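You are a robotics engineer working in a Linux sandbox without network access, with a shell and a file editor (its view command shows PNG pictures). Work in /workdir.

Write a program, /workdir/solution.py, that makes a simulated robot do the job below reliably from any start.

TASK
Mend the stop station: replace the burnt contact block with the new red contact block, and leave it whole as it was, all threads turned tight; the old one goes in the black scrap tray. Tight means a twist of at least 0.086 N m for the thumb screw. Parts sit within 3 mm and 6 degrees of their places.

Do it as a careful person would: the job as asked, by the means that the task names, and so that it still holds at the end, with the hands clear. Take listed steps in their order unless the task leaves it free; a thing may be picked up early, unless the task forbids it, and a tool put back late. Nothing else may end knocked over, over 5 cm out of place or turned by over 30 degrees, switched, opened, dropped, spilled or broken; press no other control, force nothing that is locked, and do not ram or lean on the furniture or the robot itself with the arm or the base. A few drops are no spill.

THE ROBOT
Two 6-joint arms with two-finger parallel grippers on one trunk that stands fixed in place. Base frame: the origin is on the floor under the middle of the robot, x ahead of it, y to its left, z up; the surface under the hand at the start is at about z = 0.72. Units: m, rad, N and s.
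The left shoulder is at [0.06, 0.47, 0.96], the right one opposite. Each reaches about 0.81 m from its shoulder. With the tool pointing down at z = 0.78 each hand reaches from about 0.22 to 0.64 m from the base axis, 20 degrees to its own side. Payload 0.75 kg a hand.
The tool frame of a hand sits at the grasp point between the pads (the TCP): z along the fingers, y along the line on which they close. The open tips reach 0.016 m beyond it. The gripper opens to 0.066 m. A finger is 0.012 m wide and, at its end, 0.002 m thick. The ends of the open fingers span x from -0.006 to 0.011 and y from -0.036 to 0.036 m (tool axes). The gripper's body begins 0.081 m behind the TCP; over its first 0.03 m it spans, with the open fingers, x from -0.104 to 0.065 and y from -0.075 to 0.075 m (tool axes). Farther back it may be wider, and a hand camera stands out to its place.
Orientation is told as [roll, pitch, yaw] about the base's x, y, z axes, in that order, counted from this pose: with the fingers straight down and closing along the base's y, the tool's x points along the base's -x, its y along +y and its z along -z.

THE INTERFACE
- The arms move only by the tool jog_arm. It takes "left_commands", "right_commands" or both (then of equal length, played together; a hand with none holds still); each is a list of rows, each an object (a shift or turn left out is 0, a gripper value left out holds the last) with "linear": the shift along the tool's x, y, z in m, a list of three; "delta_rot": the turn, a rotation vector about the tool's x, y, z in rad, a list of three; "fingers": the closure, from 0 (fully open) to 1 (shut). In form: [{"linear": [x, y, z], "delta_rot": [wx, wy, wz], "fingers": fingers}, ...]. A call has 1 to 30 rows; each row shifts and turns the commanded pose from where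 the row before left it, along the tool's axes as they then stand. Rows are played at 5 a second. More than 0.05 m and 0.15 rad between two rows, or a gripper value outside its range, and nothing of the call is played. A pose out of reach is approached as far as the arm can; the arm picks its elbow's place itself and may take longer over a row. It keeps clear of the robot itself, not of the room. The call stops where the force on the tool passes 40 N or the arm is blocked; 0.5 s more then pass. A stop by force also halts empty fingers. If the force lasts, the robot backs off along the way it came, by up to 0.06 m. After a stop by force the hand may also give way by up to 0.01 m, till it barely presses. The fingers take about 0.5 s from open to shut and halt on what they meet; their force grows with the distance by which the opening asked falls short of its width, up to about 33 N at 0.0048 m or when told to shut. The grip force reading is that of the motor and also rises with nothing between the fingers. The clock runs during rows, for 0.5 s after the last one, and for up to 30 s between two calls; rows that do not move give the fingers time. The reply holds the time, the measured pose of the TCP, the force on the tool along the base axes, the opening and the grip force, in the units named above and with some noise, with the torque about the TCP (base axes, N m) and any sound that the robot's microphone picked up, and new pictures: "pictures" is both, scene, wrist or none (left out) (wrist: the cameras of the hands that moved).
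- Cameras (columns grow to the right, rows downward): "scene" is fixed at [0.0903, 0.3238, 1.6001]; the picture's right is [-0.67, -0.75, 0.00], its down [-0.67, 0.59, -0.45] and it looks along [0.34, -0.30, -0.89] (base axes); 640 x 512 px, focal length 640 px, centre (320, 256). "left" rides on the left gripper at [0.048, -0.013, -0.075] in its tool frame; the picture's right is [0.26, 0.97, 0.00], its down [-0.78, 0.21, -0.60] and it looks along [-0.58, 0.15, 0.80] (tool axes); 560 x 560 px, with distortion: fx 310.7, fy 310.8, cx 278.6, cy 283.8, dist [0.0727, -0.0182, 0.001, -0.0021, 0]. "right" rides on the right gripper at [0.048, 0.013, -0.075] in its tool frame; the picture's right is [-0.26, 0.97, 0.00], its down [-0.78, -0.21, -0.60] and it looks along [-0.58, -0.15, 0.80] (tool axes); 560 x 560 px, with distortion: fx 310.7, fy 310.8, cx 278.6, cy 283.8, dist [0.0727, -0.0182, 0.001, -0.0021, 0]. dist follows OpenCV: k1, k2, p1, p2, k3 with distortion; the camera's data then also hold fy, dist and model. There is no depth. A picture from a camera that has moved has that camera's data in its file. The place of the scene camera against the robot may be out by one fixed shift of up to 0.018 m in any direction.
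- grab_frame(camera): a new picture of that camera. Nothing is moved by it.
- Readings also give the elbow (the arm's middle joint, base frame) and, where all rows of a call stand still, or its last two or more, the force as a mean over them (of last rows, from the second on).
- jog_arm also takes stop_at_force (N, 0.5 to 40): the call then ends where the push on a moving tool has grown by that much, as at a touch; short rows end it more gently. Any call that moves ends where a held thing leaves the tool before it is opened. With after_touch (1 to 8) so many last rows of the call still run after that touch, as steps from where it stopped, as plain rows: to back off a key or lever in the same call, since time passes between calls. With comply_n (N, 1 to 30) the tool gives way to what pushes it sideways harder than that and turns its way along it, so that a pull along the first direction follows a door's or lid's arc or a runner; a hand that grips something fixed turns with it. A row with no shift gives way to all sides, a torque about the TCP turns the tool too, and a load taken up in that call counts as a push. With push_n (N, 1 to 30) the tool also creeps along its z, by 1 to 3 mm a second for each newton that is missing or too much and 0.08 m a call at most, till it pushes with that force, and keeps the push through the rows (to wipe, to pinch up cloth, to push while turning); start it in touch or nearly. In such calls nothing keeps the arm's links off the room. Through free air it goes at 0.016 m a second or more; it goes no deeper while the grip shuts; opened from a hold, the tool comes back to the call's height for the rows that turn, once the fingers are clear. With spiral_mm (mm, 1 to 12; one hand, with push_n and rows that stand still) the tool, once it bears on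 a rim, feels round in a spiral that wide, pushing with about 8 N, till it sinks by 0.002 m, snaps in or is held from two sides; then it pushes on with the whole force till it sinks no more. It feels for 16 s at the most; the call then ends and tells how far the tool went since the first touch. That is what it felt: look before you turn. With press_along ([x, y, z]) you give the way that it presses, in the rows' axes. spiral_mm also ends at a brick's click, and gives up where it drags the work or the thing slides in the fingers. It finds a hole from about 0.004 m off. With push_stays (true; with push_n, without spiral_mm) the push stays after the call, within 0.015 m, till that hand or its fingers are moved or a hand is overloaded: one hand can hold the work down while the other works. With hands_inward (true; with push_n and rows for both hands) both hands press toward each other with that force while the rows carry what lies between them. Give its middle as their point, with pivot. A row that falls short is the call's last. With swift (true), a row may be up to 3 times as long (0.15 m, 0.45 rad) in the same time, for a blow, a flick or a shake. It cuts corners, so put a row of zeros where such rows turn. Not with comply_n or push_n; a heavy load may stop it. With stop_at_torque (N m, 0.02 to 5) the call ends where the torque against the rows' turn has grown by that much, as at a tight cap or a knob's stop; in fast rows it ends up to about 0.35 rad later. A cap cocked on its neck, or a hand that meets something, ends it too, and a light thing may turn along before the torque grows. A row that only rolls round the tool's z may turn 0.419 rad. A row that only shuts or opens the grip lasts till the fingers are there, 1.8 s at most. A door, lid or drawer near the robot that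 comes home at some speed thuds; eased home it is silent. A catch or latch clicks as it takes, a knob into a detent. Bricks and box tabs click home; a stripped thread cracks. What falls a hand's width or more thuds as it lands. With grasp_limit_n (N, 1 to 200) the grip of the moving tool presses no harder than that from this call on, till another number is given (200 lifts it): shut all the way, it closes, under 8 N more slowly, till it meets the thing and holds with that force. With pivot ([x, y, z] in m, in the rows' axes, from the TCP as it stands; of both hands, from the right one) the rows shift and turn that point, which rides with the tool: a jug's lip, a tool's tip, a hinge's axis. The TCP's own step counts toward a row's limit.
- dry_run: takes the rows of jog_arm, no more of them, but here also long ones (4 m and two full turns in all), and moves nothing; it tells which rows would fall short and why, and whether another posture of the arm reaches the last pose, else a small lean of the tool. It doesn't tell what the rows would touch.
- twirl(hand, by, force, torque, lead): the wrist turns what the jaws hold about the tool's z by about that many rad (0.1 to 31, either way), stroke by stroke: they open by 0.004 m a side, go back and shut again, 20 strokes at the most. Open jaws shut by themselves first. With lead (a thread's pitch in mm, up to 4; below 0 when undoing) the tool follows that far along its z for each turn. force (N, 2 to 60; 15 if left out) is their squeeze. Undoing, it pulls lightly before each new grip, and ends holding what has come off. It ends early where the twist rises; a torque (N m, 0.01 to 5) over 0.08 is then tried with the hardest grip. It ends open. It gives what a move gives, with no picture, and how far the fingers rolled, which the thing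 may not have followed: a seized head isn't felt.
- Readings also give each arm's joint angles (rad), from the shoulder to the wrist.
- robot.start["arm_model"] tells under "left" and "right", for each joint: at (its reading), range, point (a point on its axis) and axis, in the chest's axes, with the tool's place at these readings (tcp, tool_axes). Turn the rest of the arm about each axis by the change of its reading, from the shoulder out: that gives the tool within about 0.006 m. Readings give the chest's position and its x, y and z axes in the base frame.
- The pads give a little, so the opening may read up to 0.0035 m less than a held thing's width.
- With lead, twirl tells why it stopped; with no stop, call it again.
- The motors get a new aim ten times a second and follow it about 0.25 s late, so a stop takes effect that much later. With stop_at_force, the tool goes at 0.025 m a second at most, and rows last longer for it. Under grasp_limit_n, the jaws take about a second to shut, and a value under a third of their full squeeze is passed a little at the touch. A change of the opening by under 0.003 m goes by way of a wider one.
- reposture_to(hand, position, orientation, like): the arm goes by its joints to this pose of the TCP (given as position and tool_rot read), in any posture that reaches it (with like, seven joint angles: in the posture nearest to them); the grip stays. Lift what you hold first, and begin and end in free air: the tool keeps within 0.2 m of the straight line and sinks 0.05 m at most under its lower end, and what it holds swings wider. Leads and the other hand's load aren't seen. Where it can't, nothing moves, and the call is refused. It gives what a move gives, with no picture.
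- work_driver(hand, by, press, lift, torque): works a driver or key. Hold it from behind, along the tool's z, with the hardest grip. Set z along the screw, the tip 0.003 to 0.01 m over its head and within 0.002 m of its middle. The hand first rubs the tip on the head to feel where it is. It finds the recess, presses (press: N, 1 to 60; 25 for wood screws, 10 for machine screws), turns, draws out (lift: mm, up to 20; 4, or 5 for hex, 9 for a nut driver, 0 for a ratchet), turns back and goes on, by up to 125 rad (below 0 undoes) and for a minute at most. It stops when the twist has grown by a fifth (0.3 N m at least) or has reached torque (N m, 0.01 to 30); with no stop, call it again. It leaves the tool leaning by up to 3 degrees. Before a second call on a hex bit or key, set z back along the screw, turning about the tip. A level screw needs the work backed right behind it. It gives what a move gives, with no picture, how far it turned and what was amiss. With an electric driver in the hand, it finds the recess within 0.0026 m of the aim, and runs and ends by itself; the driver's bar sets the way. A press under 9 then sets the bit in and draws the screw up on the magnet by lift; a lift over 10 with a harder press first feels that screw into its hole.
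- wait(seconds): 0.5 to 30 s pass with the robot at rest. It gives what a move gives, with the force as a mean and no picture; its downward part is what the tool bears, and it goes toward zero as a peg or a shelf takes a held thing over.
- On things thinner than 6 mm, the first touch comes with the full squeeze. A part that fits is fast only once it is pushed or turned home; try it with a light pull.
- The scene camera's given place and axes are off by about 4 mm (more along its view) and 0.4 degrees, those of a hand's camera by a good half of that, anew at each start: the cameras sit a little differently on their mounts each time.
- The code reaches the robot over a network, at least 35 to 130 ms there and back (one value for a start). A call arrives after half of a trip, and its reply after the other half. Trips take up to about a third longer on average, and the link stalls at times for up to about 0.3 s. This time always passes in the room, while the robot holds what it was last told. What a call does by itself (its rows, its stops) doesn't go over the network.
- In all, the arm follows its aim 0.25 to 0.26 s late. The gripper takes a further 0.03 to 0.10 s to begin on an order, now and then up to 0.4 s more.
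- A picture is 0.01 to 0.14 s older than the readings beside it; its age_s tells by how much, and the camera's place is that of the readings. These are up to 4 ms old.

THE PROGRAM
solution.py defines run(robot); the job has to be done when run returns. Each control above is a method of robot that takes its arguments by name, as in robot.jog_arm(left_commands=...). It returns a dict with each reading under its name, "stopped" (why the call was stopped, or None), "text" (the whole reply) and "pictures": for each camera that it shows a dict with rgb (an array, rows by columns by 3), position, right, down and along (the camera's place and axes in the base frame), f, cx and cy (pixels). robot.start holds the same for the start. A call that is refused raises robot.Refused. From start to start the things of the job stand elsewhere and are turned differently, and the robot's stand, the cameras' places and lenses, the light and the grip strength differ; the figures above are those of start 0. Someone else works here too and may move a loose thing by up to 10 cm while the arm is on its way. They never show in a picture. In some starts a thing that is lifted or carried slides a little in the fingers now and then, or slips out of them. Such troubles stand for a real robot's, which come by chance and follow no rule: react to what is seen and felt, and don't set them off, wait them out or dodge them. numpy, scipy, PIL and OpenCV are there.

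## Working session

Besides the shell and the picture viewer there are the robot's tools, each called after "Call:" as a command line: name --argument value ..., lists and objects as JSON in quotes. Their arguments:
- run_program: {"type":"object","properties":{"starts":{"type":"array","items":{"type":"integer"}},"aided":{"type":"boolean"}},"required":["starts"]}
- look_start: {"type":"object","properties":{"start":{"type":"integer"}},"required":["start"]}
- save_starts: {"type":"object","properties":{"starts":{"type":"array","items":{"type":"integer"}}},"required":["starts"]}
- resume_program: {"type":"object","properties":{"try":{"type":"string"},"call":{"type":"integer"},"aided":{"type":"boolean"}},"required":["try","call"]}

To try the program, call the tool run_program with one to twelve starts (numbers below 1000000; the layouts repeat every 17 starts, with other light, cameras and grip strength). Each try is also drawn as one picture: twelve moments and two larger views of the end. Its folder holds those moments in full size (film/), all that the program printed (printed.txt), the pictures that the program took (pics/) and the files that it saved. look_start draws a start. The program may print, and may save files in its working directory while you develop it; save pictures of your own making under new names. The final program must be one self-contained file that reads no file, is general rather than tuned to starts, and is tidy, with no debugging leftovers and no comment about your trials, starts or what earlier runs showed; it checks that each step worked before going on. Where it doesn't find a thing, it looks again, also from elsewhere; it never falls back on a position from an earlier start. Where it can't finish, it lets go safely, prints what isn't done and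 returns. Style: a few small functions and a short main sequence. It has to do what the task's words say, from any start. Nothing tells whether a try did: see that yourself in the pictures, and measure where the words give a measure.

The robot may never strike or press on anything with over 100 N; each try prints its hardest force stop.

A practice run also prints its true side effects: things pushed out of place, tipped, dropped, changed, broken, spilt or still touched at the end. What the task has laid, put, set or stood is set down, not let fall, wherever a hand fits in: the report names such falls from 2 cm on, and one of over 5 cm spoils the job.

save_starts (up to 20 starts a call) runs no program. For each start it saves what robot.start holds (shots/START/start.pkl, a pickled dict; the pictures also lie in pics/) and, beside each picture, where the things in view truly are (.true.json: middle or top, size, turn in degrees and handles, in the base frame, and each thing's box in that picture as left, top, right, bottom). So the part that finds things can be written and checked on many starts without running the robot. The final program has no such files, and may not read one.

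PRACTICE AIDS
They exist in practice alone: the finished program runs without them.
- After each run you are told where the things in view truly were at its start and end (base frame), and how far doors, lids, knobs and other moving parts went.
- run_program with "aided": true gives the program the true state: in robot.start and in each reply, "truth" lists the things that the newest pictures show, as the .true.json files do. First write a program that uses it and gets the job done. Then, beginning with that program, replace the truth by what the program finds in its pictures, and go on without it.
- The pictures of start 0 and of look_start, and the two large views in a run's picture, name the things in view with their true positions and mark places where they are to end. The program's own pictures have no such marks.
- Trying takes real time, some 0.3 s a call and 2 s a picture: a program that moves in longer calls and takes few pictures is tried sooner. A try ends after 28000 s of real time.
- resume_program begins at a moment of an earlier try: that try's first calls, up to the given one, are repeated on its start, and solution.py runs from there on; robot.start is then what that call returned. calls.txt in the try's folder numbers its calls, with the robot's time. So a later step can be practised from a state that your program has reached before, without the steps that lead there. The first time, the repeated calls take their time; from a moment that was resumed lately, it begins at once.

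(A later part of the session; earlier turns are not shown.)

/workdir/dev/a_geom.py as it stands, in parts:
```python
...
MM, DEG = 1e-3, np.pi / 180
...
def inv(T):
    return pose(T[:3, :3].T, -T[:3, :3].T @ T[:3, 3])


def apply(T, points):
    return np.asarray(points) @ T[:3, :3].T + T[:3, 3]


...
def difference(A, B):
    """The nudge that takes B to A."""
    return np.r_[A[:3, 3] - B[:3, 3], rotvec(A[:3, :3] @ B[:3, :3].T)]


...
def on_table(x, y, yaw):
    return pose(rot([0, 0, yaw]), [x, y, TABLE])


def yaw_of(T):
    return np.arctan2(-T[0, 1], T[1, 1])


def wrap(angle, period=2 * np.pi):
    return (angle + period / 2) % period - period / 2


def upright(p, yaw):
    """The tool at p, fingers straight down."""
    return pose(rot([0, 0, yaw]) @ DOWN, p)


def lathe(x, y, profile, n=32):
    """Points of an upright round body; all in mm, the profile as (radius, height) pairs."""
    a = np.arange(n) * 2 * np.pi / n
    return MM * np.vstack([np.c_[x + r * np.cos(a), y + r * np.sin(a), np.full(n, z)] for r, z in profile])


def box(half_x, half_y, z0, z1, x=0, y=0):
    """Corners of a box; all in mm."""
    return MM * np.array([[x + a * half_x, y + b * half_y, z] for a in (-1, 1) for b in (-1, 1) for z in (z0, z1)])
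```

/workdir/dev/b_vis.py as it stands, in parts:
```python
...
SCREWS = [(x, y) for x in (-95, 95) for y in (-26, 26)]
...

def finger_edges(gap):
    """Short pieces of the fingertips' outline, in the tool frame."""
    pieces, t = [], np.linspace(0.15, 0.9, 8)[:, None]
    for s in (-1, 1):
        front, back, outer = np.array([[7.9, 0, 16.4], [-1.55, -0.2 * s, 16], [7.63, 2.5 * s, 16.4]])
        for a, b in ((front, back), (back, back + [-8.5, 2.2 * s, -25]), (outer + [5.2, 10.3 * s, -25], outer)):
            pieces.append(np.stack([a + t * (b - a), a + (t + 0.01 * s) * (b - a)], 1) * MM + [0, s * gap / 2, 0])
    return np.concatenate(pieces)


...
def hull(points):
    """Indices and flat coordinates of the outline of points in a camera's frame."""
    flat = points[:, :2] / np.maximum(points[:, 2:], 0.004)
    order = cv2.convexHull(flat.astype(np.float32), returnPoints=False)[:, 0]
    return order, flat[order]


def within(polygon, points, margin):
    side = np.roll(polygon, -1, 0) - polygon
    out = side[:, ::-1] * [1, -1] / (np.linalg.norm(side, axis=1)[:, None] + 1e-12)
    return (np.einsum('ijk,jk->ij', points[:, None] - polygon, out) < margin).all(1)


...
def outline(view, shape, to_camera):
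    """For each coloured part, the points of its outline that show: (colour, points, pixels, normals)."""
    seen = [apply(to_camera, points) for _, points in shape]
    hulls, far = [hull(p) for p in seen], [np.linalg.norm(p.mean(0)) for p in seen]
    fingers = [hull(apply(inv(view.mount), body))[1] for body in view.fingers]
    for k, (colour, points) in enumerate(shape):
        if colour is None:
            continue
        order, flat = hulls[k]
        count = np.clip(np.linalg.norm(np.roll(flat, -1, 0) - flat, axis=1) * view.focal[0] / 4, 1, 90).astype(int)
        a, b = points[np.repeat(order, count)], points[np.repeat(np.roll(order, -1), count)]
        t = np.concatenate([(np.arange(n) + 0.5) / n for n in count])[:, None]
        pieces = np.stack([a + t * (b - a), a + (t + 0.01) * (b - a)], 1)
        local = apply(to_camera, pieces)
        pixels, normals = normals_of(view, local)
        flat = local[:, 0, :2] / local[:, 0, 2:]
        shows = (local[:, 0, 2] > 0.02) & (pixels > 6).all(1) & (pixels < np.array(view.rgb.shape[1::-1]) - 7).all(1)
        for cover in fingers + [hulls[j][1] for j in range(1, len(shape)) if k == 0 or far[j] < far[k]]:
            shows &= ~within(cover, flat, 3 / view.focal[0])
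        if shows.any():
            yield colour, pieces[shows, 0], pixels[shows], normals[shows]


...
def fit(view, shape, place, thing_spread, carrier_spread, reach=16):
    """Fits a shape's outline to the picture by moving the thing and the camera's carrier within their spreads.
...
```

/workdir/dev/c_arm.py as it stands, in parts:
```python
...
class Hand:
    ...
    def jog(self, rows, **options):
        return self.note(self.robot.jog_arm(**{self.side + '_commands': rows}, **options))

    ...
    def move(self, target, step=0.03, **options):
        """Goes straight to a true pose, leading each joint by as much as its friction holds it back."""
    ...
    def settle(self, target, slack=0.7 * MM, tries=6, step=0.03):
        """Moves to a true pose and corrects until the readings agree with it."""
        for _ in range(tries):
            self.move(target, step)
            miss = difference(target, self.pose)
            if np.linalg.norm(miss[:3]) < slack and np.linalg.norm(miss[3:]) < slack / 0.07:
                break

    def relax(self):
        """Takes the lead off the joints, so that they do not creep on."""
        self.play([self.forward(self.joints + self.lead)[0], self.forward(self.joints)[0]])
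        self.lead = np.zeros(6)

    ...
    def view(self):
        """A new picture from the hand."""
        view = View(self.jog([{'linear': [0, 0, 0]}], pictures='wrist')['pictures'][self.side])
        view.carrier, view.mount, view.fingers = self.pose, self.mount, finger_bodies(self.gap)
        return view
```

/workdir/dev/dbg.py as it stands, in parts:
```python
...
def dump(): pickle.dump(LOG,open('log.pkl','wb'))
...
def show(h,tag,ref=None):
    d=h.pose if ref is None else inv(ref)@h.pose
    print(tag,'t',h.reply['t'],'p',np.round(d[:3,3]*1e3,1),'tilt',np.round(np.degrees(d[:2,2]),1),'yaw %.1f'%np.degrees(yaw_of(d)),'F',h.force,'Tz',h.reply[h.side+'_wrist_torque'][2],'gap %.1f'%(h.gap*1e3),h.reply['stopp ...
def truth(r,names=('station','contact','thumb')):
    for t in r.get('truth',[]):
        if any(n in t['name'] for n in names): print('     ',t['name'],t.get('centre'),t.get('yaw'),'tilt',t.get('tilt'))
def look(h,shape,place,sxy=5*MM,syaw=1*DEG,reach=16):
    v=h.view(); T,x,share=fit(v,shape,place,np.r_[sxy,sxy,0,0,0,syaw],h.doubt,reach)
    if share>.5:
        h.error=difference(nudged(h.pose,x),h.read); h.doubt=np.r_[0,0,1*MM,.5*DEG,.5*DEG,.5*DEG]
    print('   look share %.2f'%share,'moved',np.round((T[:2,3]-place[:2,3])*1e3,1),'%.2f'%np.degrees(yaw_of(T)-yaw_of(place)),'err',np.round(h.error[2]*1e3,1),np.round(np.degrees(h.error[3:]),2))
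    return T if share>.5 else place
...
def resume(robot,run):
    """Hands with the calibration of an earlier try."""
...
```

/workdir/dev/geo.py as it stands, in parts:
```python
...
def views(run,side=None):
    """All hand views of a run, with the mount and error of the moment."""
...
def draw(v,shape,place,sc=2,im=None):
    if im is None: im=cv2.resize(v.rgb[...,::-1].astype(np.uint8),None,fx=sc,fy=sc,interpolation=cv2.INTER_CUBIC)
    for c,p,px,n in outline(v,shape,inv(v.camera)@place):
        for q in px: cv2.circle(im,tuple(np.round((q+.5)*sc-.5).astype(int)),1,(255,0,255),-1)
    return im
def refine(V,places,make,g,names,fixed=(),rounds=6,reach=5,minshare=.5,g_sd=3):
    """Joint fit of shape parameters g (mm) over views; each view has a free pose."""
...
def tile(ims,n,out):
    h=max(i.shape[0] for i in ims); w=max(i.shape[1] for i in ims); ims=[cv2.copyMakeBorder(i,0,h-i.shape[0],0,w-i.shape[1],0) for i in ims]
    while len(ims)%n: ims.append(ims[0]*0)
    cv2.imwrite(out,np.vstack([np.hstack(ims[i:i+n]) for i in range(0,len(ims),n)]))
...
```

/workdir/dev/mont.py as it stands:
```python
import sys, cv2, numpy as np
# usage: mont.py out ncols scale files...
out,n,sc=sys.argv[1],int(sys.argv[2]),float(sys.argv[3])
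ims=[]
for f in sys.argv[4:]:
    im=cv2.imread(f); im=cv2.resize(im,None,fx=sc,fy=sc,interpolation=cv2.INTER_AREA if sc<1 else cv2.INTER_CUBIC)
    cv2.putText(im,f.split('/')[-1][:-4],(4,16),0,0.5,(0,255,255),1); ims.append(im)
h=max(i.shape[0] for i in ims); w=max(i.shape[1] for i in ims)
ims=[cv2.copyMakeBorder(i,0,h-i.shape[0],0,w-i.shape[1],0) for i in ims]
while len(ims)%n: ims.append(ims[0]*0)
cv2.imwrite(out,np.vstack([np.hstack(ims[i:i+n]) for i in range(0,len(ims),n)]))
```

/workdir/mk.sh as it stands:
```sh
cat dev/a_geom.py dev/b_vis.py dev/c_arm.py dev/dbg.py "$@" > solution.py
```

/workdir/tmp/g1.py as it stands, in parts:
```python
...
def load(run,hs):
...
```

View /workdir/tmp/m.png

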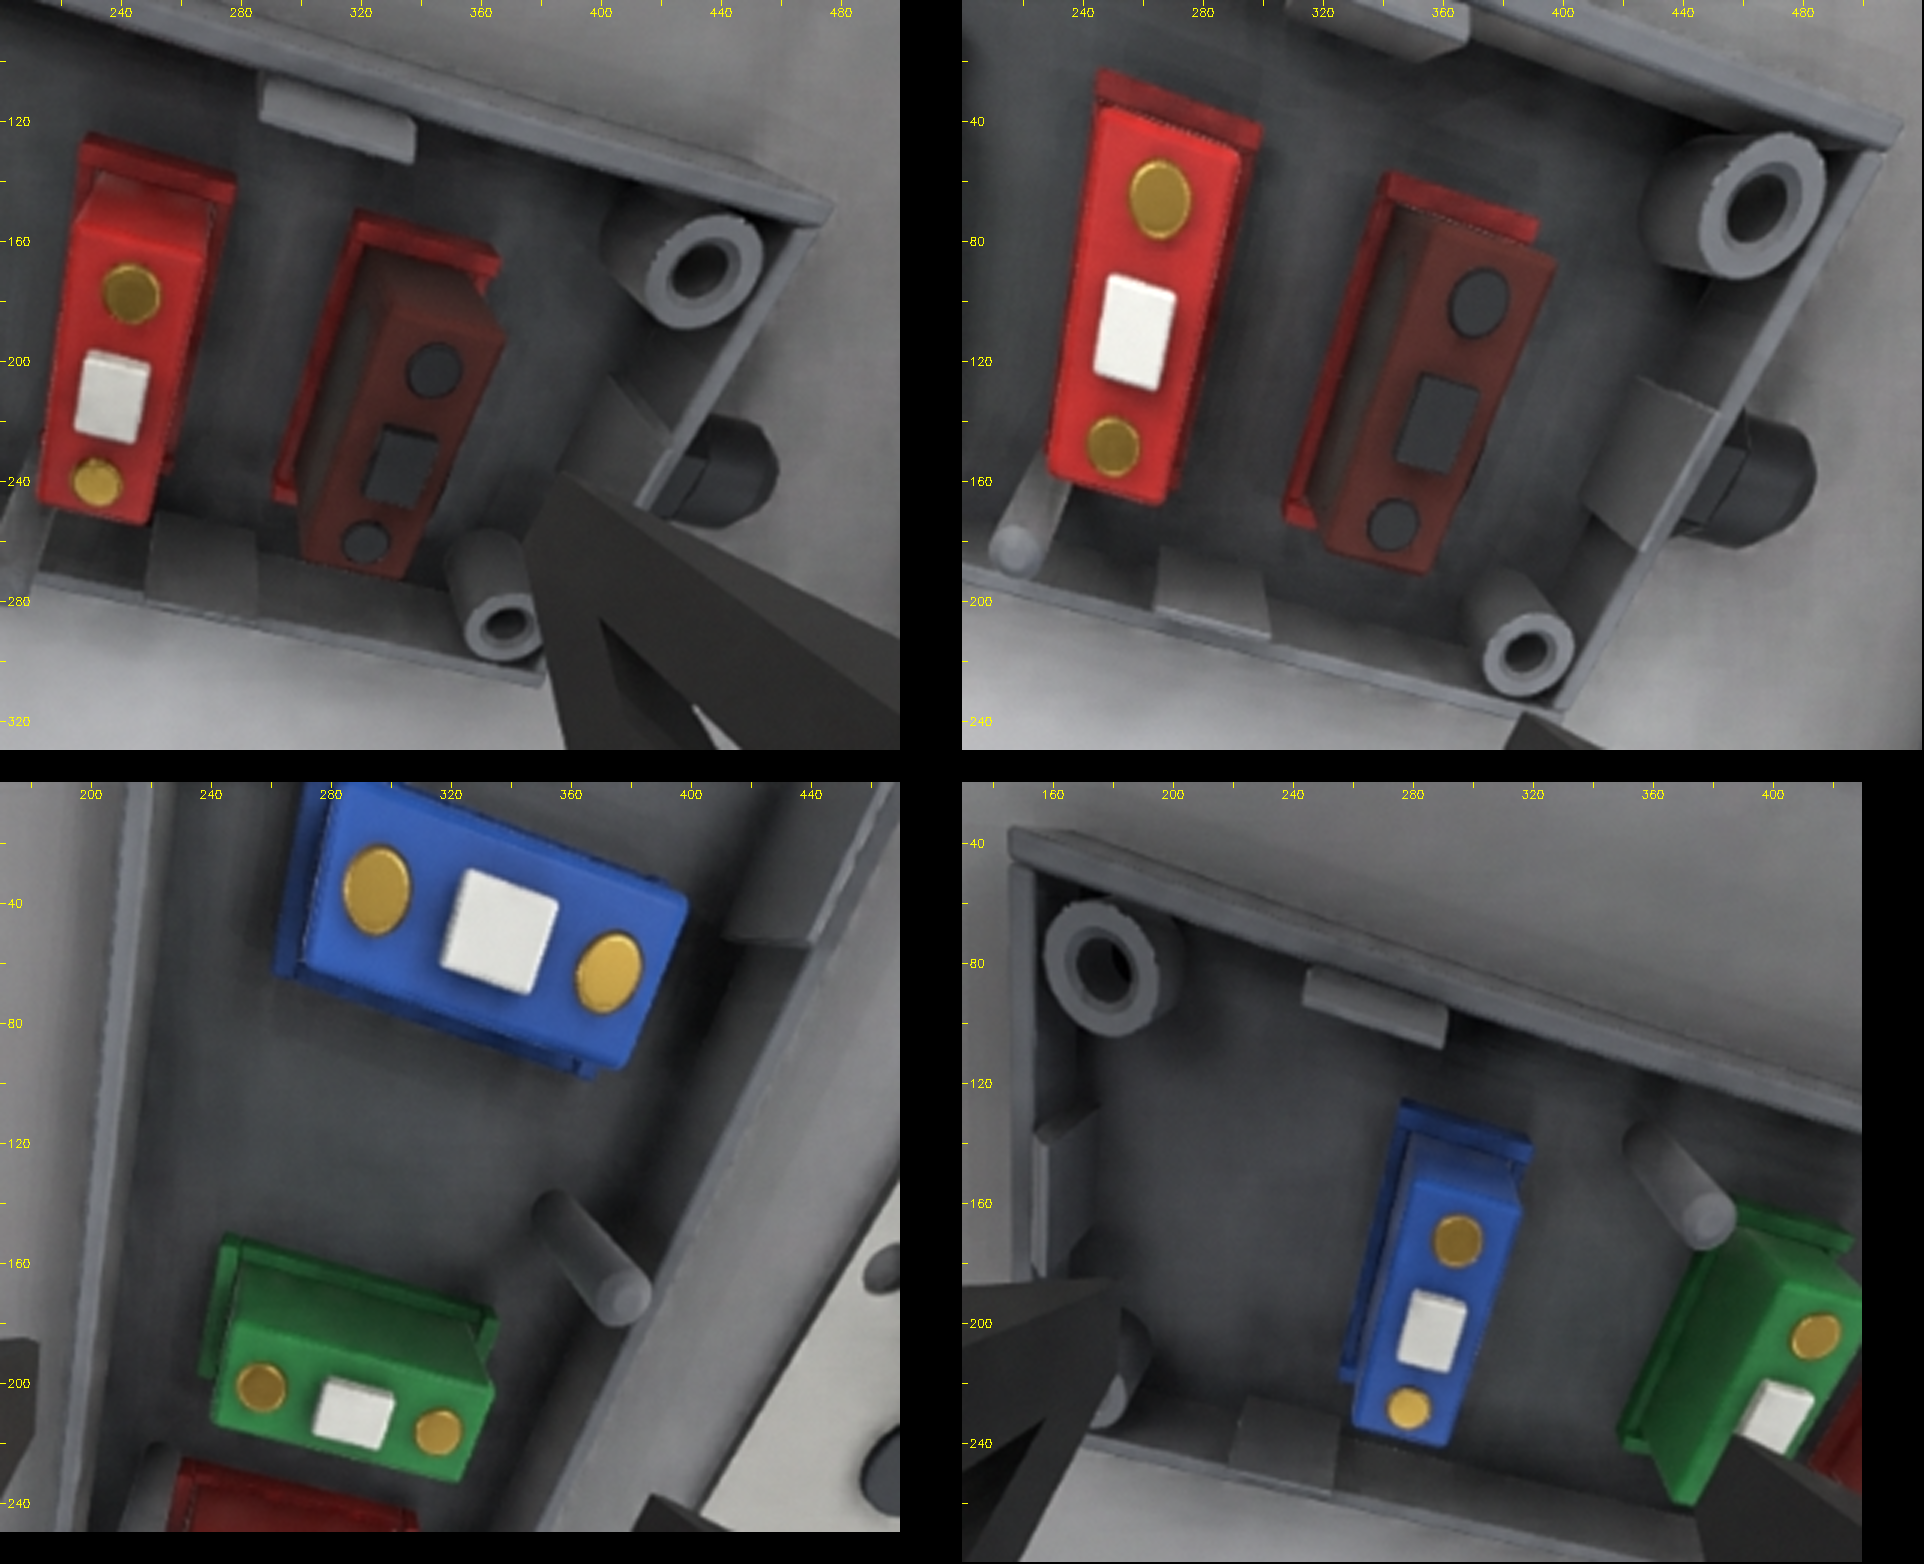

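```bash
cd /workdir && python - <<'E'
s=open('dev/b_vis.py').read()
s=s.replace("""    seen = [apply(to_camera, points) for _, points in shape]
    hulls, far = [hull(p) for p in seen], [np.linalg.norm(p.mean(0)) for p in seen]
    fingers = [hull(apply(inv(view.mount), body))[1] for body in view.fingers]
""","""    hulls, tops = [hull(apply(to_camera, points)) for _, points in shape], [points[:, 2].max() for _, points in shape]
    fingers = [hull(apply(inv(view.mount), body))[1] for body in view.fingers]
""")
s=s.replace("""        for cover in fingers + [hulls[j][1] for j in range(1, len(shape)) if k == 0 or far[j] < far[k]]:
            shows &= ~within(cover, flat, 3 / view.focal[0])
""","""        for cover in fingers:
            shows &= ~within(cover, flat, 3 / view.focal[0])
        for j, (other, _) in enumerate(shape):
            under = shows & ((pieces[:, 0, 2] < tops[j] - MM) | (other == colour))
            if j != k and under.any():
                shows[under] = ~within(hulls[j][1], flat[under], 3 / view.focal[0])
""")
open('dev/b_vis.py','w').write(s)
E
cat > tmp/p2.py <<'E'
exec(open('dev/geo.py').read())
V=views('012_start0','left')[-16:]
names='xb xg xr bx by bz sx sy sz pw pz dr dy dz rx ry rr rz hr hz'.split()
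def make(g):
    xb,xg,xr,bx,by,bz,sx,sy,sz,pw,pz,dr,dy,dz,rx,ry,rr,rz,hr,hz=g
    P=[]
    for x,c in((xb,'blue'),(xg,'green'),(xr,'red')):
        P+=[(c,box(bx,by,sz,bz,x)),(c,box(sx,sy,4,sz,x)),('white',box(pw,pw,bz,pz,x))]+[('yellow',lathe(x,y,[(dr,bz),(dr,dz)])) for y in(-dy,dy)]
    P+=[(None,box(9,19,4,32,-67))]
    for x in(-rx,rx):
        for y in(-ry,ry): P+=[('white',lathe(x,y,[(rr,rz)])),('shade',lathe(x,y,[(hr,hz)]))]
    P+=[(None,lathe(x,y,[(3,4),(3,42)],8)) for x,y in((25,-23),(-25,23))]
    P+=[(None,box(105,1.5,0,24,0,y)) for y in(-34.5,34.5)]+[(None,box(1.5,36,0,24,x,0)) for x in(-103.5,103.5)]
    return P
g=[50,2,-33,7,17,31,9.5,19.5,9,4,34,3.2,11.5,31.5,95,26,6,22,2.7,21.2]
S=on_table(.363,.181,-114*DEG); P=[]
for v in V:
    T,x,s=fit(v,make(g),S,np.r_[5*MM,5*MM,2*MM,DEG,DEG,2*DEG],np.zeros(6),12); P.append(T); print(np.round(difference(T,S)*[1e3,1e3,1e3,57.3,57.3,57.3],1),s)
g=refine(V,P,make,g,names,fixed=['rx','pz'],minshare=.3,rounds=8)
for T in P: print(np.round(difference(T,S)*[1e3,1e3,1e3,57.3,57.3,57.3],1))
tile([draw(V[i],make(g),P[i])[:700] for i in(1,4,8,12)],2,'tmp/m.png')
pickle.dump(P,open('tmp/p2.pkl','wb'))
E
export OMP_NUM_THREADS=1; time python tmp/p2.py
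```

```text
[-0.8 -0.7 -0.3 -0.2  0.3 -0.2] 0.8367875647668394
[-0.4 -0.5 -0.4 -0.3  0.1 -0.1] 0.7761557177615572
[-0.3 -0.   0.2 -0.   0.1  0.1] 0.6361323155216285
[ 0.1 -0.3 -0.5 -0.5  0.4 -0.1] 0.7283464566929134
[-0.2 -0.1 -0.3 -0.2  0.5 -0.1] 0.659919028340081
[-0.   0.3  0.8 -0.1  0.4  0. ] 0.7651515151515151
[ 0.3  0.3  1.  -0.4  0.3 -0.1] 0.7401574803149606
[-0.7  0.  -0.6 -0.3  1.3 -0.1] 0.6368715083798883
[-0.4  0.3  0.7  0.7 -0.3  0.1] 0.6510989010989011
[-0.5  1.1  0.7  0.2 -1.  -0.1] 0.7411764705882353
[ 0.1  0.5  1.2 -0.2 -1.6  0.2] 0.6837416481069042
[ 0.7  0.2  0.1 -1.  -1.6  0.4] 0.6592356687898089
[-1.2 -0.3 -0.3  0.2  0.5  0. ] 0.6704805491990846
[-0.4 -0.1 -0.4  0.2  0.1  0.2] 0.6971279373368147
[-1.8 -0.3 -0.3  0.1  1.1  0. ] 0.6756152125279642
[-0.9 -0.7 -0.3 -0.3  0.4 -0.2] 0.8419689119170984
16 views {'xb': 50.13, 'xg': 2.14, 'xr': -32.91, 'bx': 6.47, 'by': 16.61, 'bz': 31.43, 'sx': 9.15, 'sy': 19.87, 'sz': 10.72, 'pw': 4.01, 'pz': 34.0, 'dr': 2.99, 'dy': 11.52, 'dz': 31.76, 'rx': 95.0, 'ry': 26.0, 'rr': 6.17, 'rz': 21.81, 'hr': 2.92, 'hz': 20.77}
   sd [0.07 0.07 0.07 0.03 0.03 0.09 0.02 0.04 0.21 0.03 0.   0.01 0.02 0.09 0.   0.06 0.05 0.18 0.04 0.27]
   shares [0.91 0.89 0.84 0.79 0.77 0.78 0.72 0.77 0.81 0.88 0.88 0.88 0.8  0.79 0.81 0.92]
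[-0.6 -0.8  0.7 -0.5 -0.6 -0.2]
[-0.2 -0.6  0.4 -0.6 -0.7 -0. ]
[-0.2 -0.2  0.7 -0.4 -0.5  0.2]
[ 0.6  0.   0.  -0.3 -0.7  0.2]
[ 0.3  0.2  0.1 -0.1 -0.6  0.1]
[ 0.7  0.3  0.6 -0.3 -0.5  0.2]
[ 1.   0.6  0.6 -0.  -0.4  0.2]
[ 0.2  0.2 -0.1 -0.2 -0.4  0.2]
[-0.4 -0.   1.2 -0.2 -0.5  0. ]
[-1.   0.7  1.  -0.2 -0.3 -0. ]
[-0.2  0.9  0.6 -0.3 -0.8  0.1]
[ 0.4  0.7  0.1 -0.3 -1.   0.3]
[-0.6 -0.3 -0.5 -0.1 -0.5  0.2]
[ 0.2 -0.1 -0.5  0.1 -0.8  0.3]
[-1.  -0.1  0.4  0.3 -0.3  0.1]
[-0.7 -0.8  0.6 -0.5 -0.4 -0.1]
real	1m15.454s
user	0m44.787s
sys	0m26.717s
```

View /workdir/tmp/m.png

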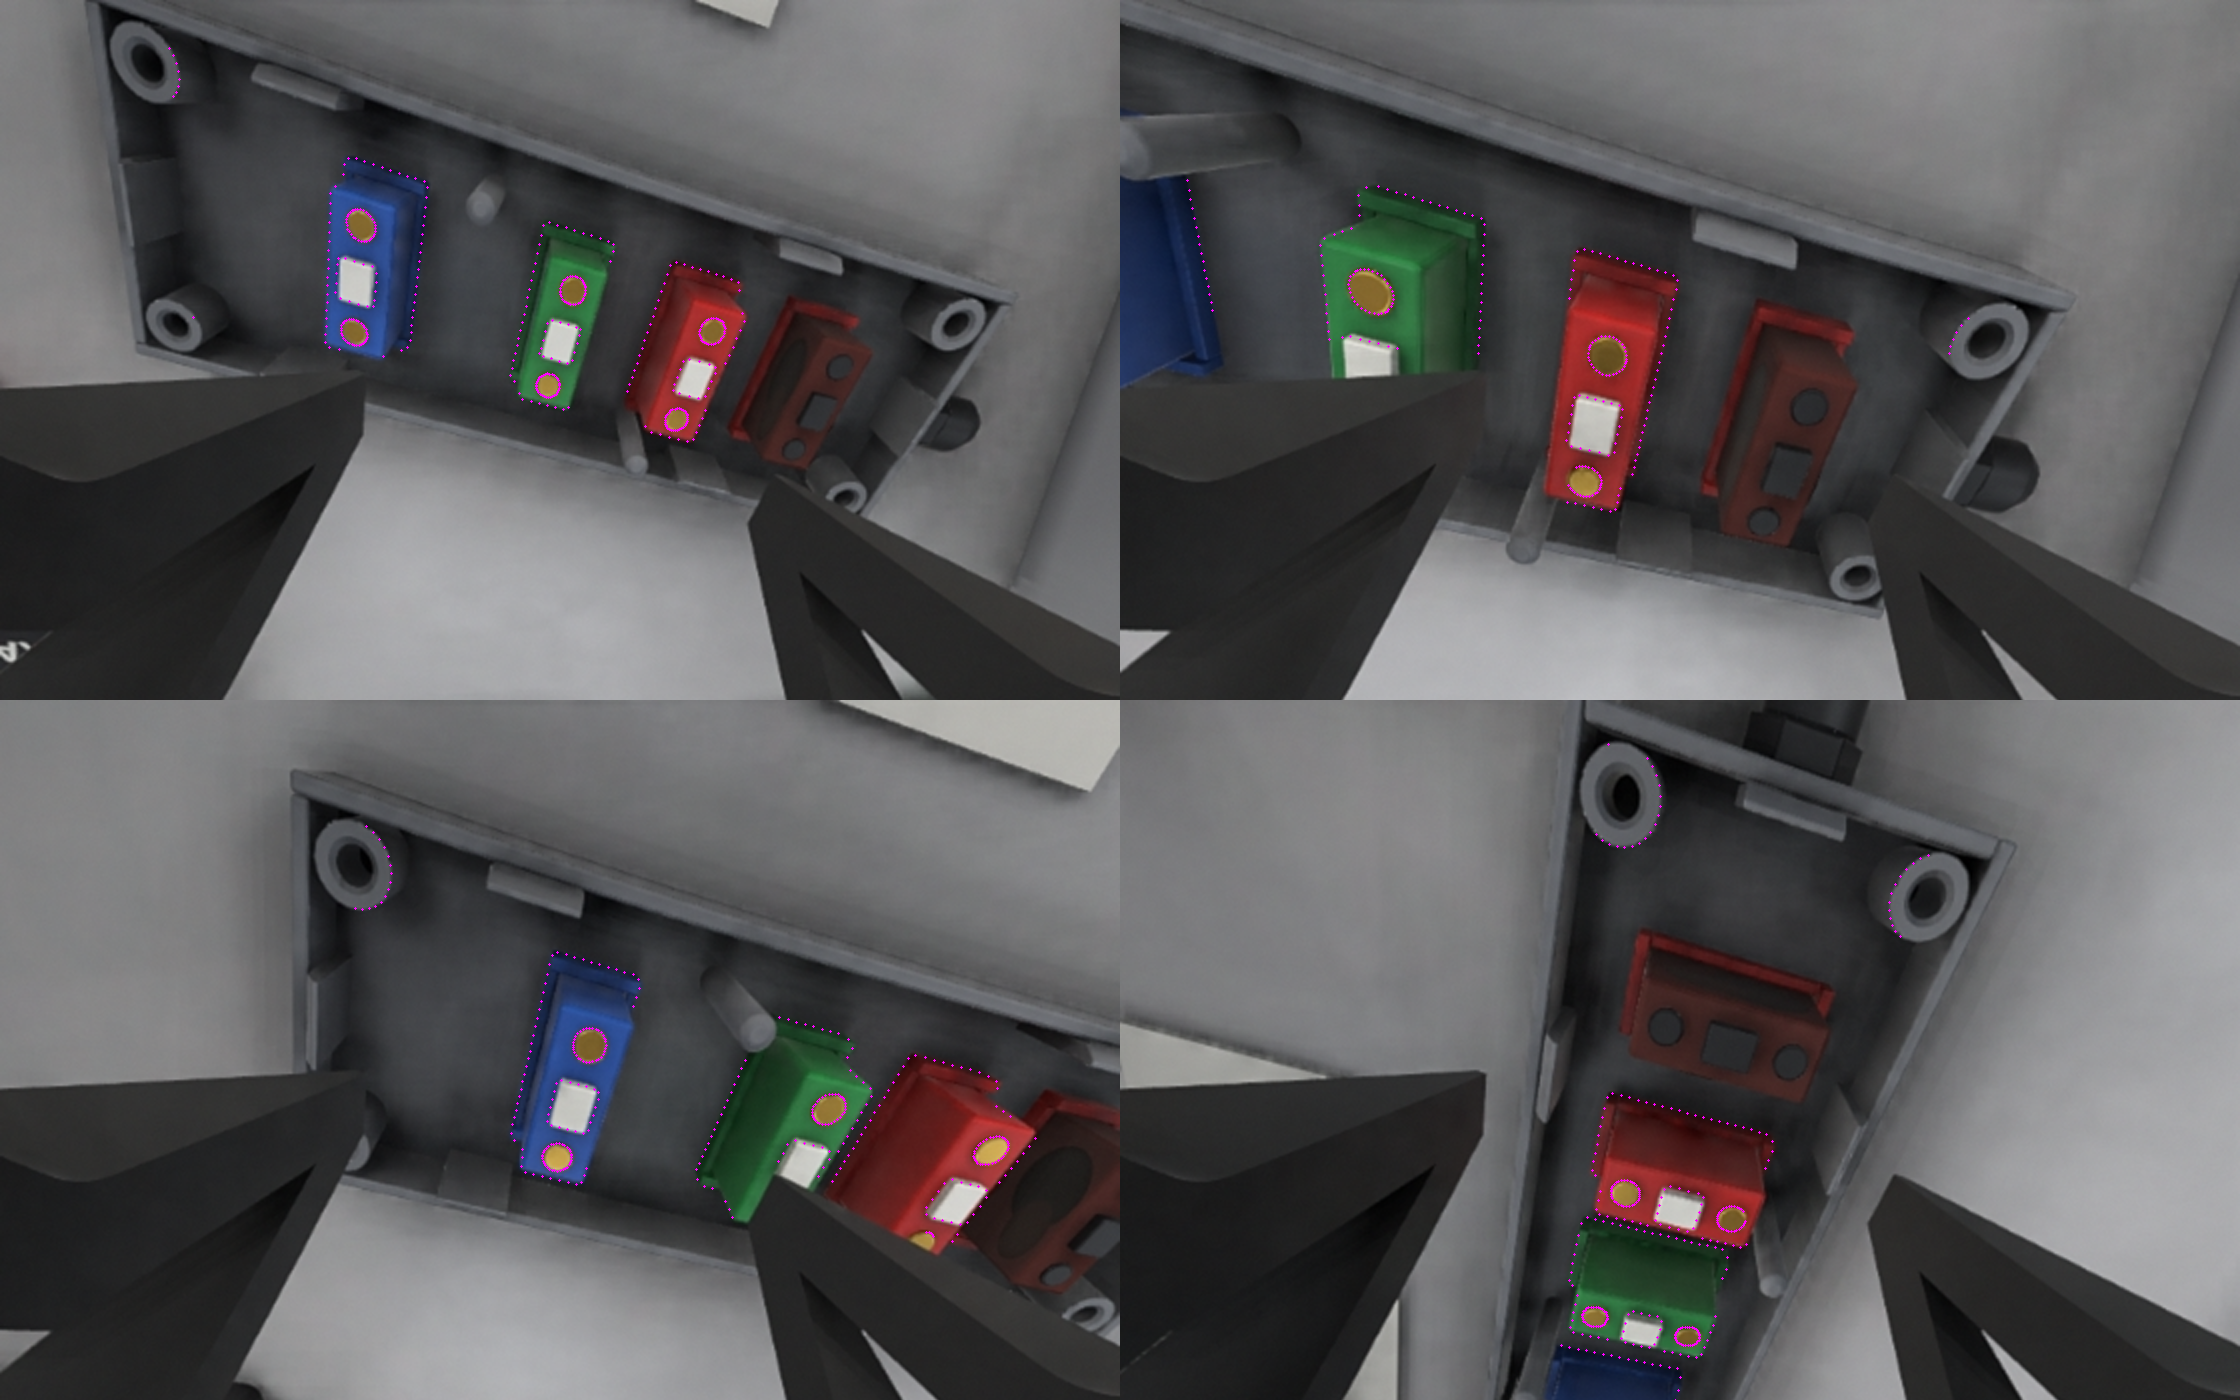

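```bash
cd /workdir && python - <<'E'
s=open('dev/b_vis.py').read()
s=s.replace("""

def finger_edges""","""

def block(colour, x=0, foot=0):
    return ([(colour, box(6.6, 16.7, foot, foot + 27.4, x)), ('white', box(4, 4, foot + 27.4, foot + 30, x))]
            + [('yellow', lathe(x, y, [(3, foot + 27.4), (3, foot + 27.8)], 16)) for y in (-11.5, 11.5)])


def seat(colour, x):
    return [(colour, box(9.2, 19.8, 4, 10.7, x))]


RED_SEATS = (-67, -33)
BASE = (block('blue', 50, 4) + seat('blue', 50) + block('green', 2, 4) + seat('green', 2)
        + [('white', lathe(x, y, [(6.1, 21.8)], 20)) for x, y in SCREWS]
        + [('shade', lathe(x, y, [(2.9, 20.9)], 16)) for x, y in SCREWS]
        + [(None, lathe(x, y, [(3, 4), (3, 42)], 8)) for x, y in ((25, -23), (-25, 23))])


def finger_edges""",1)
open('dev/b_vis.py','w').write(s)
E
cat > dev/e9.py <<'E'
def run(robot):
  try:
    L,R=resume(robot,'012_start0')
    S=on_table(.363,.181,-114*DEG)
    at=lambda x,y,z,a=0: upright(apply(S,np.array([x,y,z])*MM),yaw_of(S)+a)
    A=np.pi/2; SH=BASE+block('red',-33,4)+seat('red',-33)+seat('red',-67)+[(None,box(7,17,4,34,-67))]
    L.settle(at(-67,3,80,A),1.5*MM); S=look(L,SH,S); L.fingers(.023)
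    L.settle(at(-67,3,56,A)); S=look(L,SH,S)
    L.settle(at(-67,3,33,A),step=.005); L.relax(); S=look(L,SH,S); show(L,'at',S)
    L.jog([{'fingers':1}],grasp_limit_n=200); show(L,'shut',S); L.view(); truth(L.reply,['burnt','base'])
    for z in (35,37,40,44,50,70):
        L.move(at(-67,3,z,A),step=.002 if z<60 else .01); show(L,'up',S); L.view(); truth(L.reply,['burnt','base'])
  finally: dump()
E
sh mk.sh dev/e9.py; tail -2 runs/012_start0/calls.txt
```

```text
313 564.2 s jog_arm
314 567.4 s jog_arm
```

Call:
resume_program --try "012_start0" --call 314 --aided true

```text
start 0: the program ran to its end; ended at 601 s after 31 calls; force stops 0; side effects: station block burnt is still touched; picture: runs/013_start0/film.png
truly, at the start (base frame, m): stop station base middle [0.372, 0.187, 0.741], turned -113.0 degrees; stop station lid middle [0.368, 0.179, 0.764], turned -113.0 degrees; red contact block middle [0.361, -0.006, 0.735], turned -170.0 degrees; red button head middle [0.387, 0.225, 0.789], turned -113.0 degrees; green button head middle [0.368, 0.179, 0.784], turned -113.0 degrees; blue button head middle [0.349, 0.133, 0.784], turned -113.0 degrees; thumb screw middle [0.381, 0.277, 0.762], turned -113.0 degrees; thumb screw middle [0.429, 0.257, 0.762], turned -113.0 degrees; thumb screw middle [0.308, 0.101, 0.762], turned -113.0 degrees; thumb screw middle [0.356, 0.081, 0.762], turned -113.0 degrees; black scrap tray top [0.459, -0.04, 0.724], turned -104.0 degrees; screw stand middle [0.42, 0.345, 0.744], turned -90.0 degrees; circuit board middle [0.58, 0.28, 0.729], turned -86.0 degrees; small white cup middle [0.58, 0.5, 0.759], turned -90.0 degrees; battery pack middle [0.62, 0.4, 0.731], turned -80.0 degrees; hex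 key middle [0.655, 0.24, 0.722], turned -85.0 degrees
truly, at the end (base frame, m): stop station base middle [0.366, 0.19, 0.778], turned -114.0 degrees; white shield plate middle [0.252, 0.171, 0.727], turned -114.0 degrees; stop station lid middle [0.309, 0.444, 0.742], turned -91.0 degrees; red contact block middle [0.361, -0.006, 0.735], turned -170.0 degrees; red contact block middle [0.376, 0.212, 0.777], turned -114.0 degrees; green contact block middle [0.362, 0.18, 0.776], turned -114.0 degrees; blue contact block middle [0.342, 0.136, 0.776], turned -114.0 degrees; burnt contact block middle [0.39, 0.243, 0.777], turned -114.0 degrees; black scrap tray top [0.459, -0.04, 0.724], turned -104.0 degrees; screw stand middle [0.42, 0.345, 0.744], turned -90.0 degrees; circuit board middle [0.58, 0.28, 0.729], turned -86.0 degrees; test button middle [0.592, 0.11, 0.772], slid to -0.0 (shut 0.0, open 0.004); hex key middle [0.655, 0.24, 0.722], turned -85.0 degrees; flash button middle [0.592, 0.06, 0.772], slid to -0.0 (shut 0.0, open 0.004); battery pack middle [0.62, 0.4, 0.731], turned -80.0 degrees; black scrap tray middle [0.459, -0.04, 0.732], turned -104.0 degrees
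truly, parts that move: test button slides from 0 (shut) to 4 (open) mm: -0 at the start, -0 to -0 on the way, -0 at the end; flash button slides from 0 (shut) to 4 (open) mm: -0 at the start, -0 to -0 on the way, -0 at the end; tester lid clamp turns from 0 (shut) to 90 (open) degrees: 90 at the start, 90 to 90 on the way, 90 at the end; tester lid turns from 0 (shut) to 100 (open) degrees: -0 at the start, -0 to -0 on the way, -0 at the end; sprung pin bed slides from 0 (shut) to 1 (open) mm: -0 at the start, -0 to -0 on the way, -0 at the end
   look share 0.82 moved [-0.5 -0.1] 0.19 err -0.7 [ 1.94 -0.75 -0.27]
   look share 0.75 moved [0.1 0.3] -0.02 err -0.7 [ 1.71 -0.61 -0.27]
   look share 0.85 moved [0.5 0.3] 0.08 err -1.0 [ 1.68 -0.73 -0.29]
at t 585.6 p [-66.7   2.4  32.5] tilt [-0.1 -0.1] yaw 90.3 F [-2.3  1.9 -1. ] Tz -0.07 gap 23.1  
shut t 586.9 p [-66.7   2.6  32.6] tilt [ 0.1 -0.1] yaw 90.1 F [ 3.4 -3.1 -0.1] Tz -0.07 gap 12.7  
      stop station base [0.366, 0.189, 0.741] -114.0 tilt 0
      burnt contact block [0.39, 0.242, 0.739] -114.0 tilt 0
up t 589.3 p [-66.5   1.7  33. ] tilt [ 0.  -0.3] yaw 90.4 F [ 0.8 -1.1 -6.8] Tz 0.12 gap 12.7  
      stop station base [0.366, 0.189, 0.741] -114.0 tilt 0
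      burnt contact block [0.39, 0.242, 0.74] -114.0 tilt 0
up t 591.1 p [-67.2   2.5  34.3] tilt [ 0.1 -0.1] yaw 89.9 F [  7.1  -4.7 -11.9] Tz -0.07 gap 12.7  
      stop station base [0.366, 0.19, 0.743] -114.0 tilt 0
      burnt contact block [0.39, 0.243, 0.741] -114.0 tilt 0
up t 593.3 p [-67.2   2.8  39.3] tilt [ 0.1 -0.1] yaw 89.9 F [  6.9  -5.5 -11.6] Tz -0.04 gap 12.7  
      stop station base [0.366, 0.19, 0.748] -114.0 tilt 0
      burnt contact block [0.39, 0.243, 0.746] -114.0 tilt 0
up t 595.5 p [-68.2   1.   42.7] tilt [-0.2 -0.6] yaw 90.3 F [  5.1  -2.8 -11.8] Tz 0.09 gap 12.7  
      stop station base [0.366, 0.191, 0.752] -114.0 tilt 1
      burnt contact block [0.389, 0.244, 0.75] -114.0 tilt 0
up t 597.7 p [-67.3   1.6  50.2] tilt [-0.2 -0.3] yaw 90.1 F [  2.1  -2.1 -12. ] Tz 0.09 gap 12.7  
      stop station base [0.366, 0.19, 0.758] -114.0 tilt 1
      burnt contact block [0.39, 0.243, 0.757] -114.0 tilt 1
up t 599.7 p [-66.9   1.6  69.9] tilt [ 0.1 -0. ] yaw 89.9 F [  4.   -2.5 -12.2] Tz 0.0 gap 12.7  
      stop station base [0.366, 0.19, 0.778] -114.0 tilt 1
      burnt contact block [0.39, 0.243, 0.777] -114.0 tilt 1
```

```bash
cd /workdir && cat > tmp/reach2.py <<'E'
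exec(open('dev/geo.py').read())
import json,glob
class Rb: pass
for s in range(17):
    st=pickle.load(open(f'shots/{s}/start.pkl','rb')); T={}
    for f in glob.glob(f'shots/{s}/pics/*.true.json'):
        j=json.load(open(f)); j=j if isinstance(j,list) else j.get('things',j)
        for t in j: T[t['name']]=t
    c=lambda n:(T[n].get('centre') or T[n].get('top') or T[n].get('middle')) if n in T else [np.nan]*3
    S=on_table(*c('stop station lid')[:2],T['stop station lid']['yaw']*DEG); Ls,Rs=np.array([.06,.47]),np.array([.06,-.47])
    d=lambda p,sh:np.linalg.norm(np.array(p)[:2]-sh)*1e3; P=lambda x,y:apply(S,[x*MM,y*MM,0])
    az=np.degrees(wrap(np.arctan2(*(Rs-P(50,0)[:2])[::-1])-yaw_of(S)))
    print('%2d st (%.3f %.3f) %4.0f | R blue %3.0f az %4.0f | L burnt %3.0f green %3.0f | +screws L %3.0f %3.0f R %3.0f %3.0f | blk (%.2f %.2f) L %3.0f R %3.0f | tray (%.2f %.2f) L %3.0f R %3.0f | stand (%.2f %.3f)'%(s,*S[:2,3],np.degrees(yaw_of(S)),d(P(50,0),Rs),az,d(P(-67,0),Ls),d(P(0,0),Ls),d(P(95,-26),Ls),d(P(95,26),Ls),d(P(95,-26),Rs),d(P(95,26),Rs),*c('red contact block')[:2],d(c('red contact block'),Ls),d(c('red contact block'),Rs),*c('black scrap tray')[:2],d(c('black scrap tray'),Ls),d(c('black scrap tray'),Rs),*c('screw stand')[:2]))
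E
python tmp/reach2.py; ls runs/013_start0/film
```

```text
 0 st (0.368 0.179) -113 | R blue 668 az   -3 | L burnt 405 green 424 | +screws L 443 488 R 623 625 | blk (0.36 -0.01) L 563 R 553 | tray (0.46 -0.04) L 648 R 587 | stand (0.42 0.345)
 1 st (0.353 0.066)  -73 | R blue 577 az  -49 | L burnt 436 green 499 | +screws L 583 597 R 528 570 | blk (0.46 0.07) L 570 R 669 | tray (0.41 -0.15) L 711 R 475 | stand (0.42 0.245)
 2 st (0.375 0.035) -125 | R blue 545 az    3 | L burnt 519 green 537 | +screws L 552 598 R 503 499 | blk (0.32 -0.14) L 665 R 421 | tray (0.44 -0.16) L 738 R 486 | stand (0.42 0.195)
 3 st (0.461 0.122)  -63 | R blue 692 az  -65 | L burnt 470 green 531 | +screws L 612 629 R 650 698 | blk (0.33 0.21) L 378 R 730 | tray (0.50 -0.07) L 692 R 596 | stand (0.47 0.295)
 4 st (0.344 -0.028) -138 | R blue 477 az   17 | L burnt 563 green 573 | +screws L 577 625 R 443 427 | blk (0.41 0.12) L 494 R 681 | tray (0.34 -0.20) L 723 R 395 | stand (0.37 0.195)
 5 st (0.329 0.140)  -91 | R blue 621 az  -25 | L burnt 377 green 426 | +screws L 488 517 R 569 592 | blk (0.26 0.08) L 437 R 589 | tray (0.45 0.03) L 593 R 633 | stand (0.42 0.395)
 6 st (0.455 0.205) -127 | R blue 732 az    7 | L burnt 484 green 476 | +screws L 454 506 R 692 685 | blk (0.38 0.06) L 520 R 624 | tray (0.52 0.03) L 634 R 675 | stand (0.47 0.395)
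 7 st (0.321 0.148)  -87 | R blue 626 az  -28 | L burnt 362 green 414 | +screws L 482 508 R 574 600 | blk (0.30 -0.07) L 592 R 466 | tray (0.45 0.10) L 537 R 697 | stand (0.42 0.345)
 8 st (0.462 0.109) -109 | R blue 657 az  -17 | L burnt 518 green 540 | +screws L 562 606 R 606 623 | blk (0.35 -0.08) L 623 R 481 | tray (0.46 -0.09) L 686 R 558 | stand (0.47 0.295)
 9 st (0.335 -0.006)  -93 | R blue 496 az  -30 | L burnt 495 green 550 | +screws L 620 644 R 444 472 | blk (0.42 -0.09) L 661 R 524 | tray (0.43 -0.19) L 752 R 465 | stand (0.37 0.195)
10 st (0.396 0.001)  -71 | R blue 551 az  -59 | L burnt 513 green 577 | +screws L 663 675 R 506 552 | blk (0.26 -0.22) L 719 R 319 | tray (0.41 -0.19) L 747 R 443 | stand (0.37 0.195)
11 st (0.410 0.068) -101 | R blue 596 az  -24 | L burnt 495 green 533 | +screws L 578 615 R 544 567 | blk (0.39 -0.10) L 655 R 496 | tray (0.48 -0.12) L 728 R 544 | stand (0.47 0.245)
12 st (0.391 0.129) -107 | R blue 636 az  -13 | L burnt 447 green 475 | +screws L 507 548 R 586 598 | blk (0.36 -0.04) L 590 R 526 | tray (0.46 -0.10) L 700 R 543 | stand (0.42 0.295)
13 st (0.386 0.115)  -93 | R blue 625 az  -28 | L burnt 438 green 482 | +screws L 537 569 R 573 599 | blk (0.47 0.15) L 517 R 747 | tray (0.51 -0.03) L 671 R 634 | stand (0.47 0.345)
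14 st (0.364 0.067)  -91 | R blue 574 az  -31 | L burnt 454 green 505 | +screws L 569 597 R 522 550 | blk (0.49 0.20) L 510 R 796 | tray (0.49 -0.05) L 672 R 601 | stand (0.47 0.295)
15 st (0.387 0.127) -108 | R blue 632 az  -12 | L burnt 446 green 474 | +screws L 505 547 R 583 594 | blk (0.35 0.32) L 327 R 844 | tray (0.53 0.04) L 638 R 693 | stand (0.47 0.345)
16 st (0.406 0.032)  -97 | R blue 566 az  -30 | L burnt 513 green 558 | +screws L 613 645 R 514 542 | blk (0.32 -0.10) L 622 R 456 | tray (0.41 -0.18) L 741 R 448 | stand (0.42 0.195)
00_487s.png
01_487s.png
02_513s.png
03_513s.png
04_541s.png
05_541s.png
06_567s.png
07_567s.png
08_598s.png
09_598s.png
10_601s.png
11_601s.png
```

View /workdir/runs/013_start0/film.png

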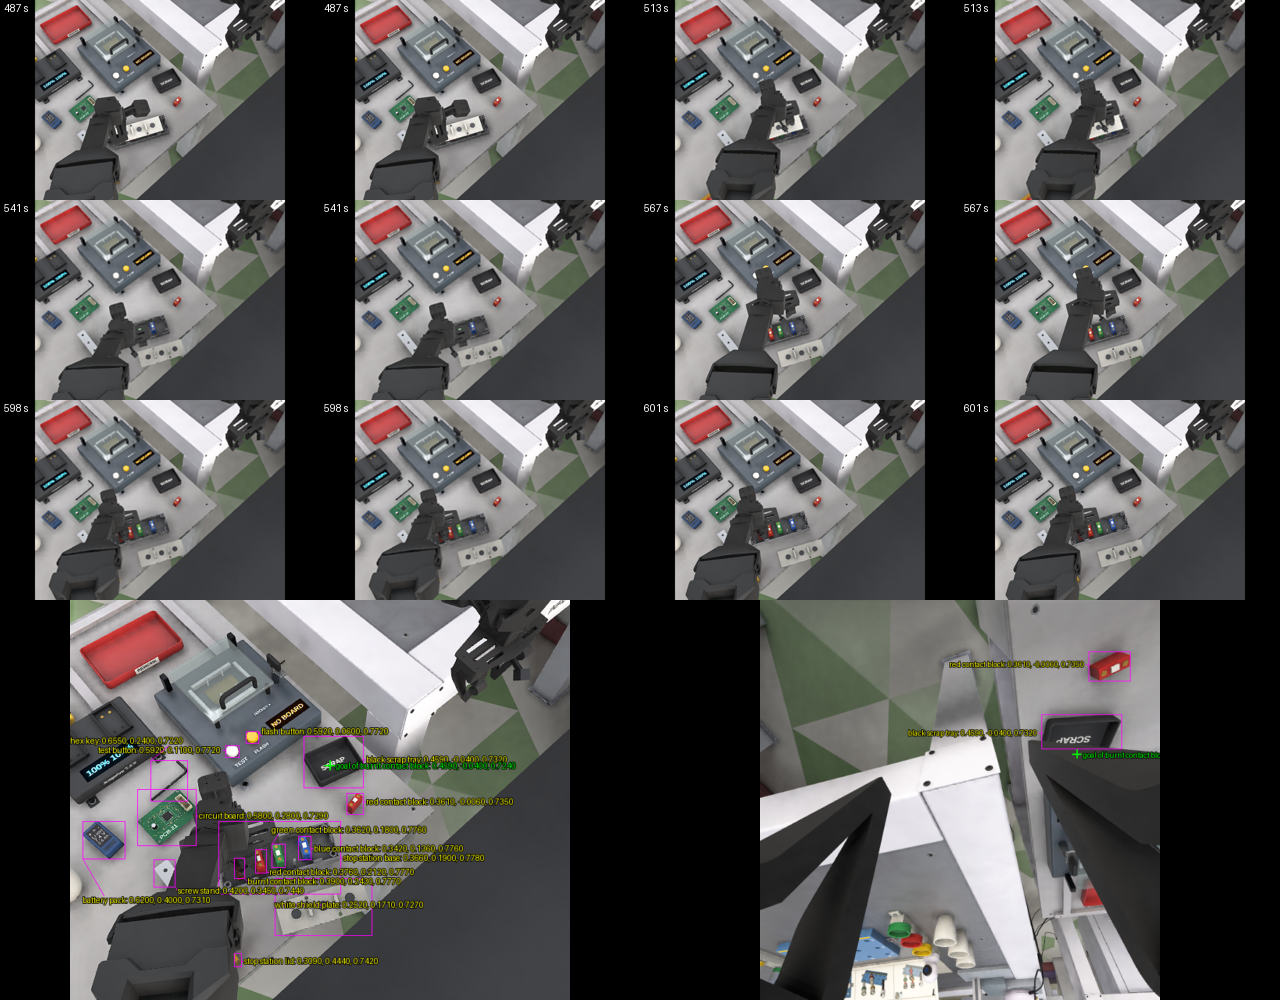

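```bash
cd /workdir && ls runs/012_start0/pics/*scene.png runs/011_start0/pics/*right.png start0/pics; python dev/mont.py tmp/m.png 2 1.4 runs/012_start0/pics/*scene.png runs/011_start0/pics/241_right.png start0/pics/000_right.png start0/pics/000_scene.png
```

```text
runs/011_start0/pics/241_right.png
runs/012_start0/pics/283_scene.png
runs/012_start0/pics/355_scene.png

start0/pics:
000_left.json
000_left.png
000_right.json
000_right.png
000_scene.json
000_scene.png
```

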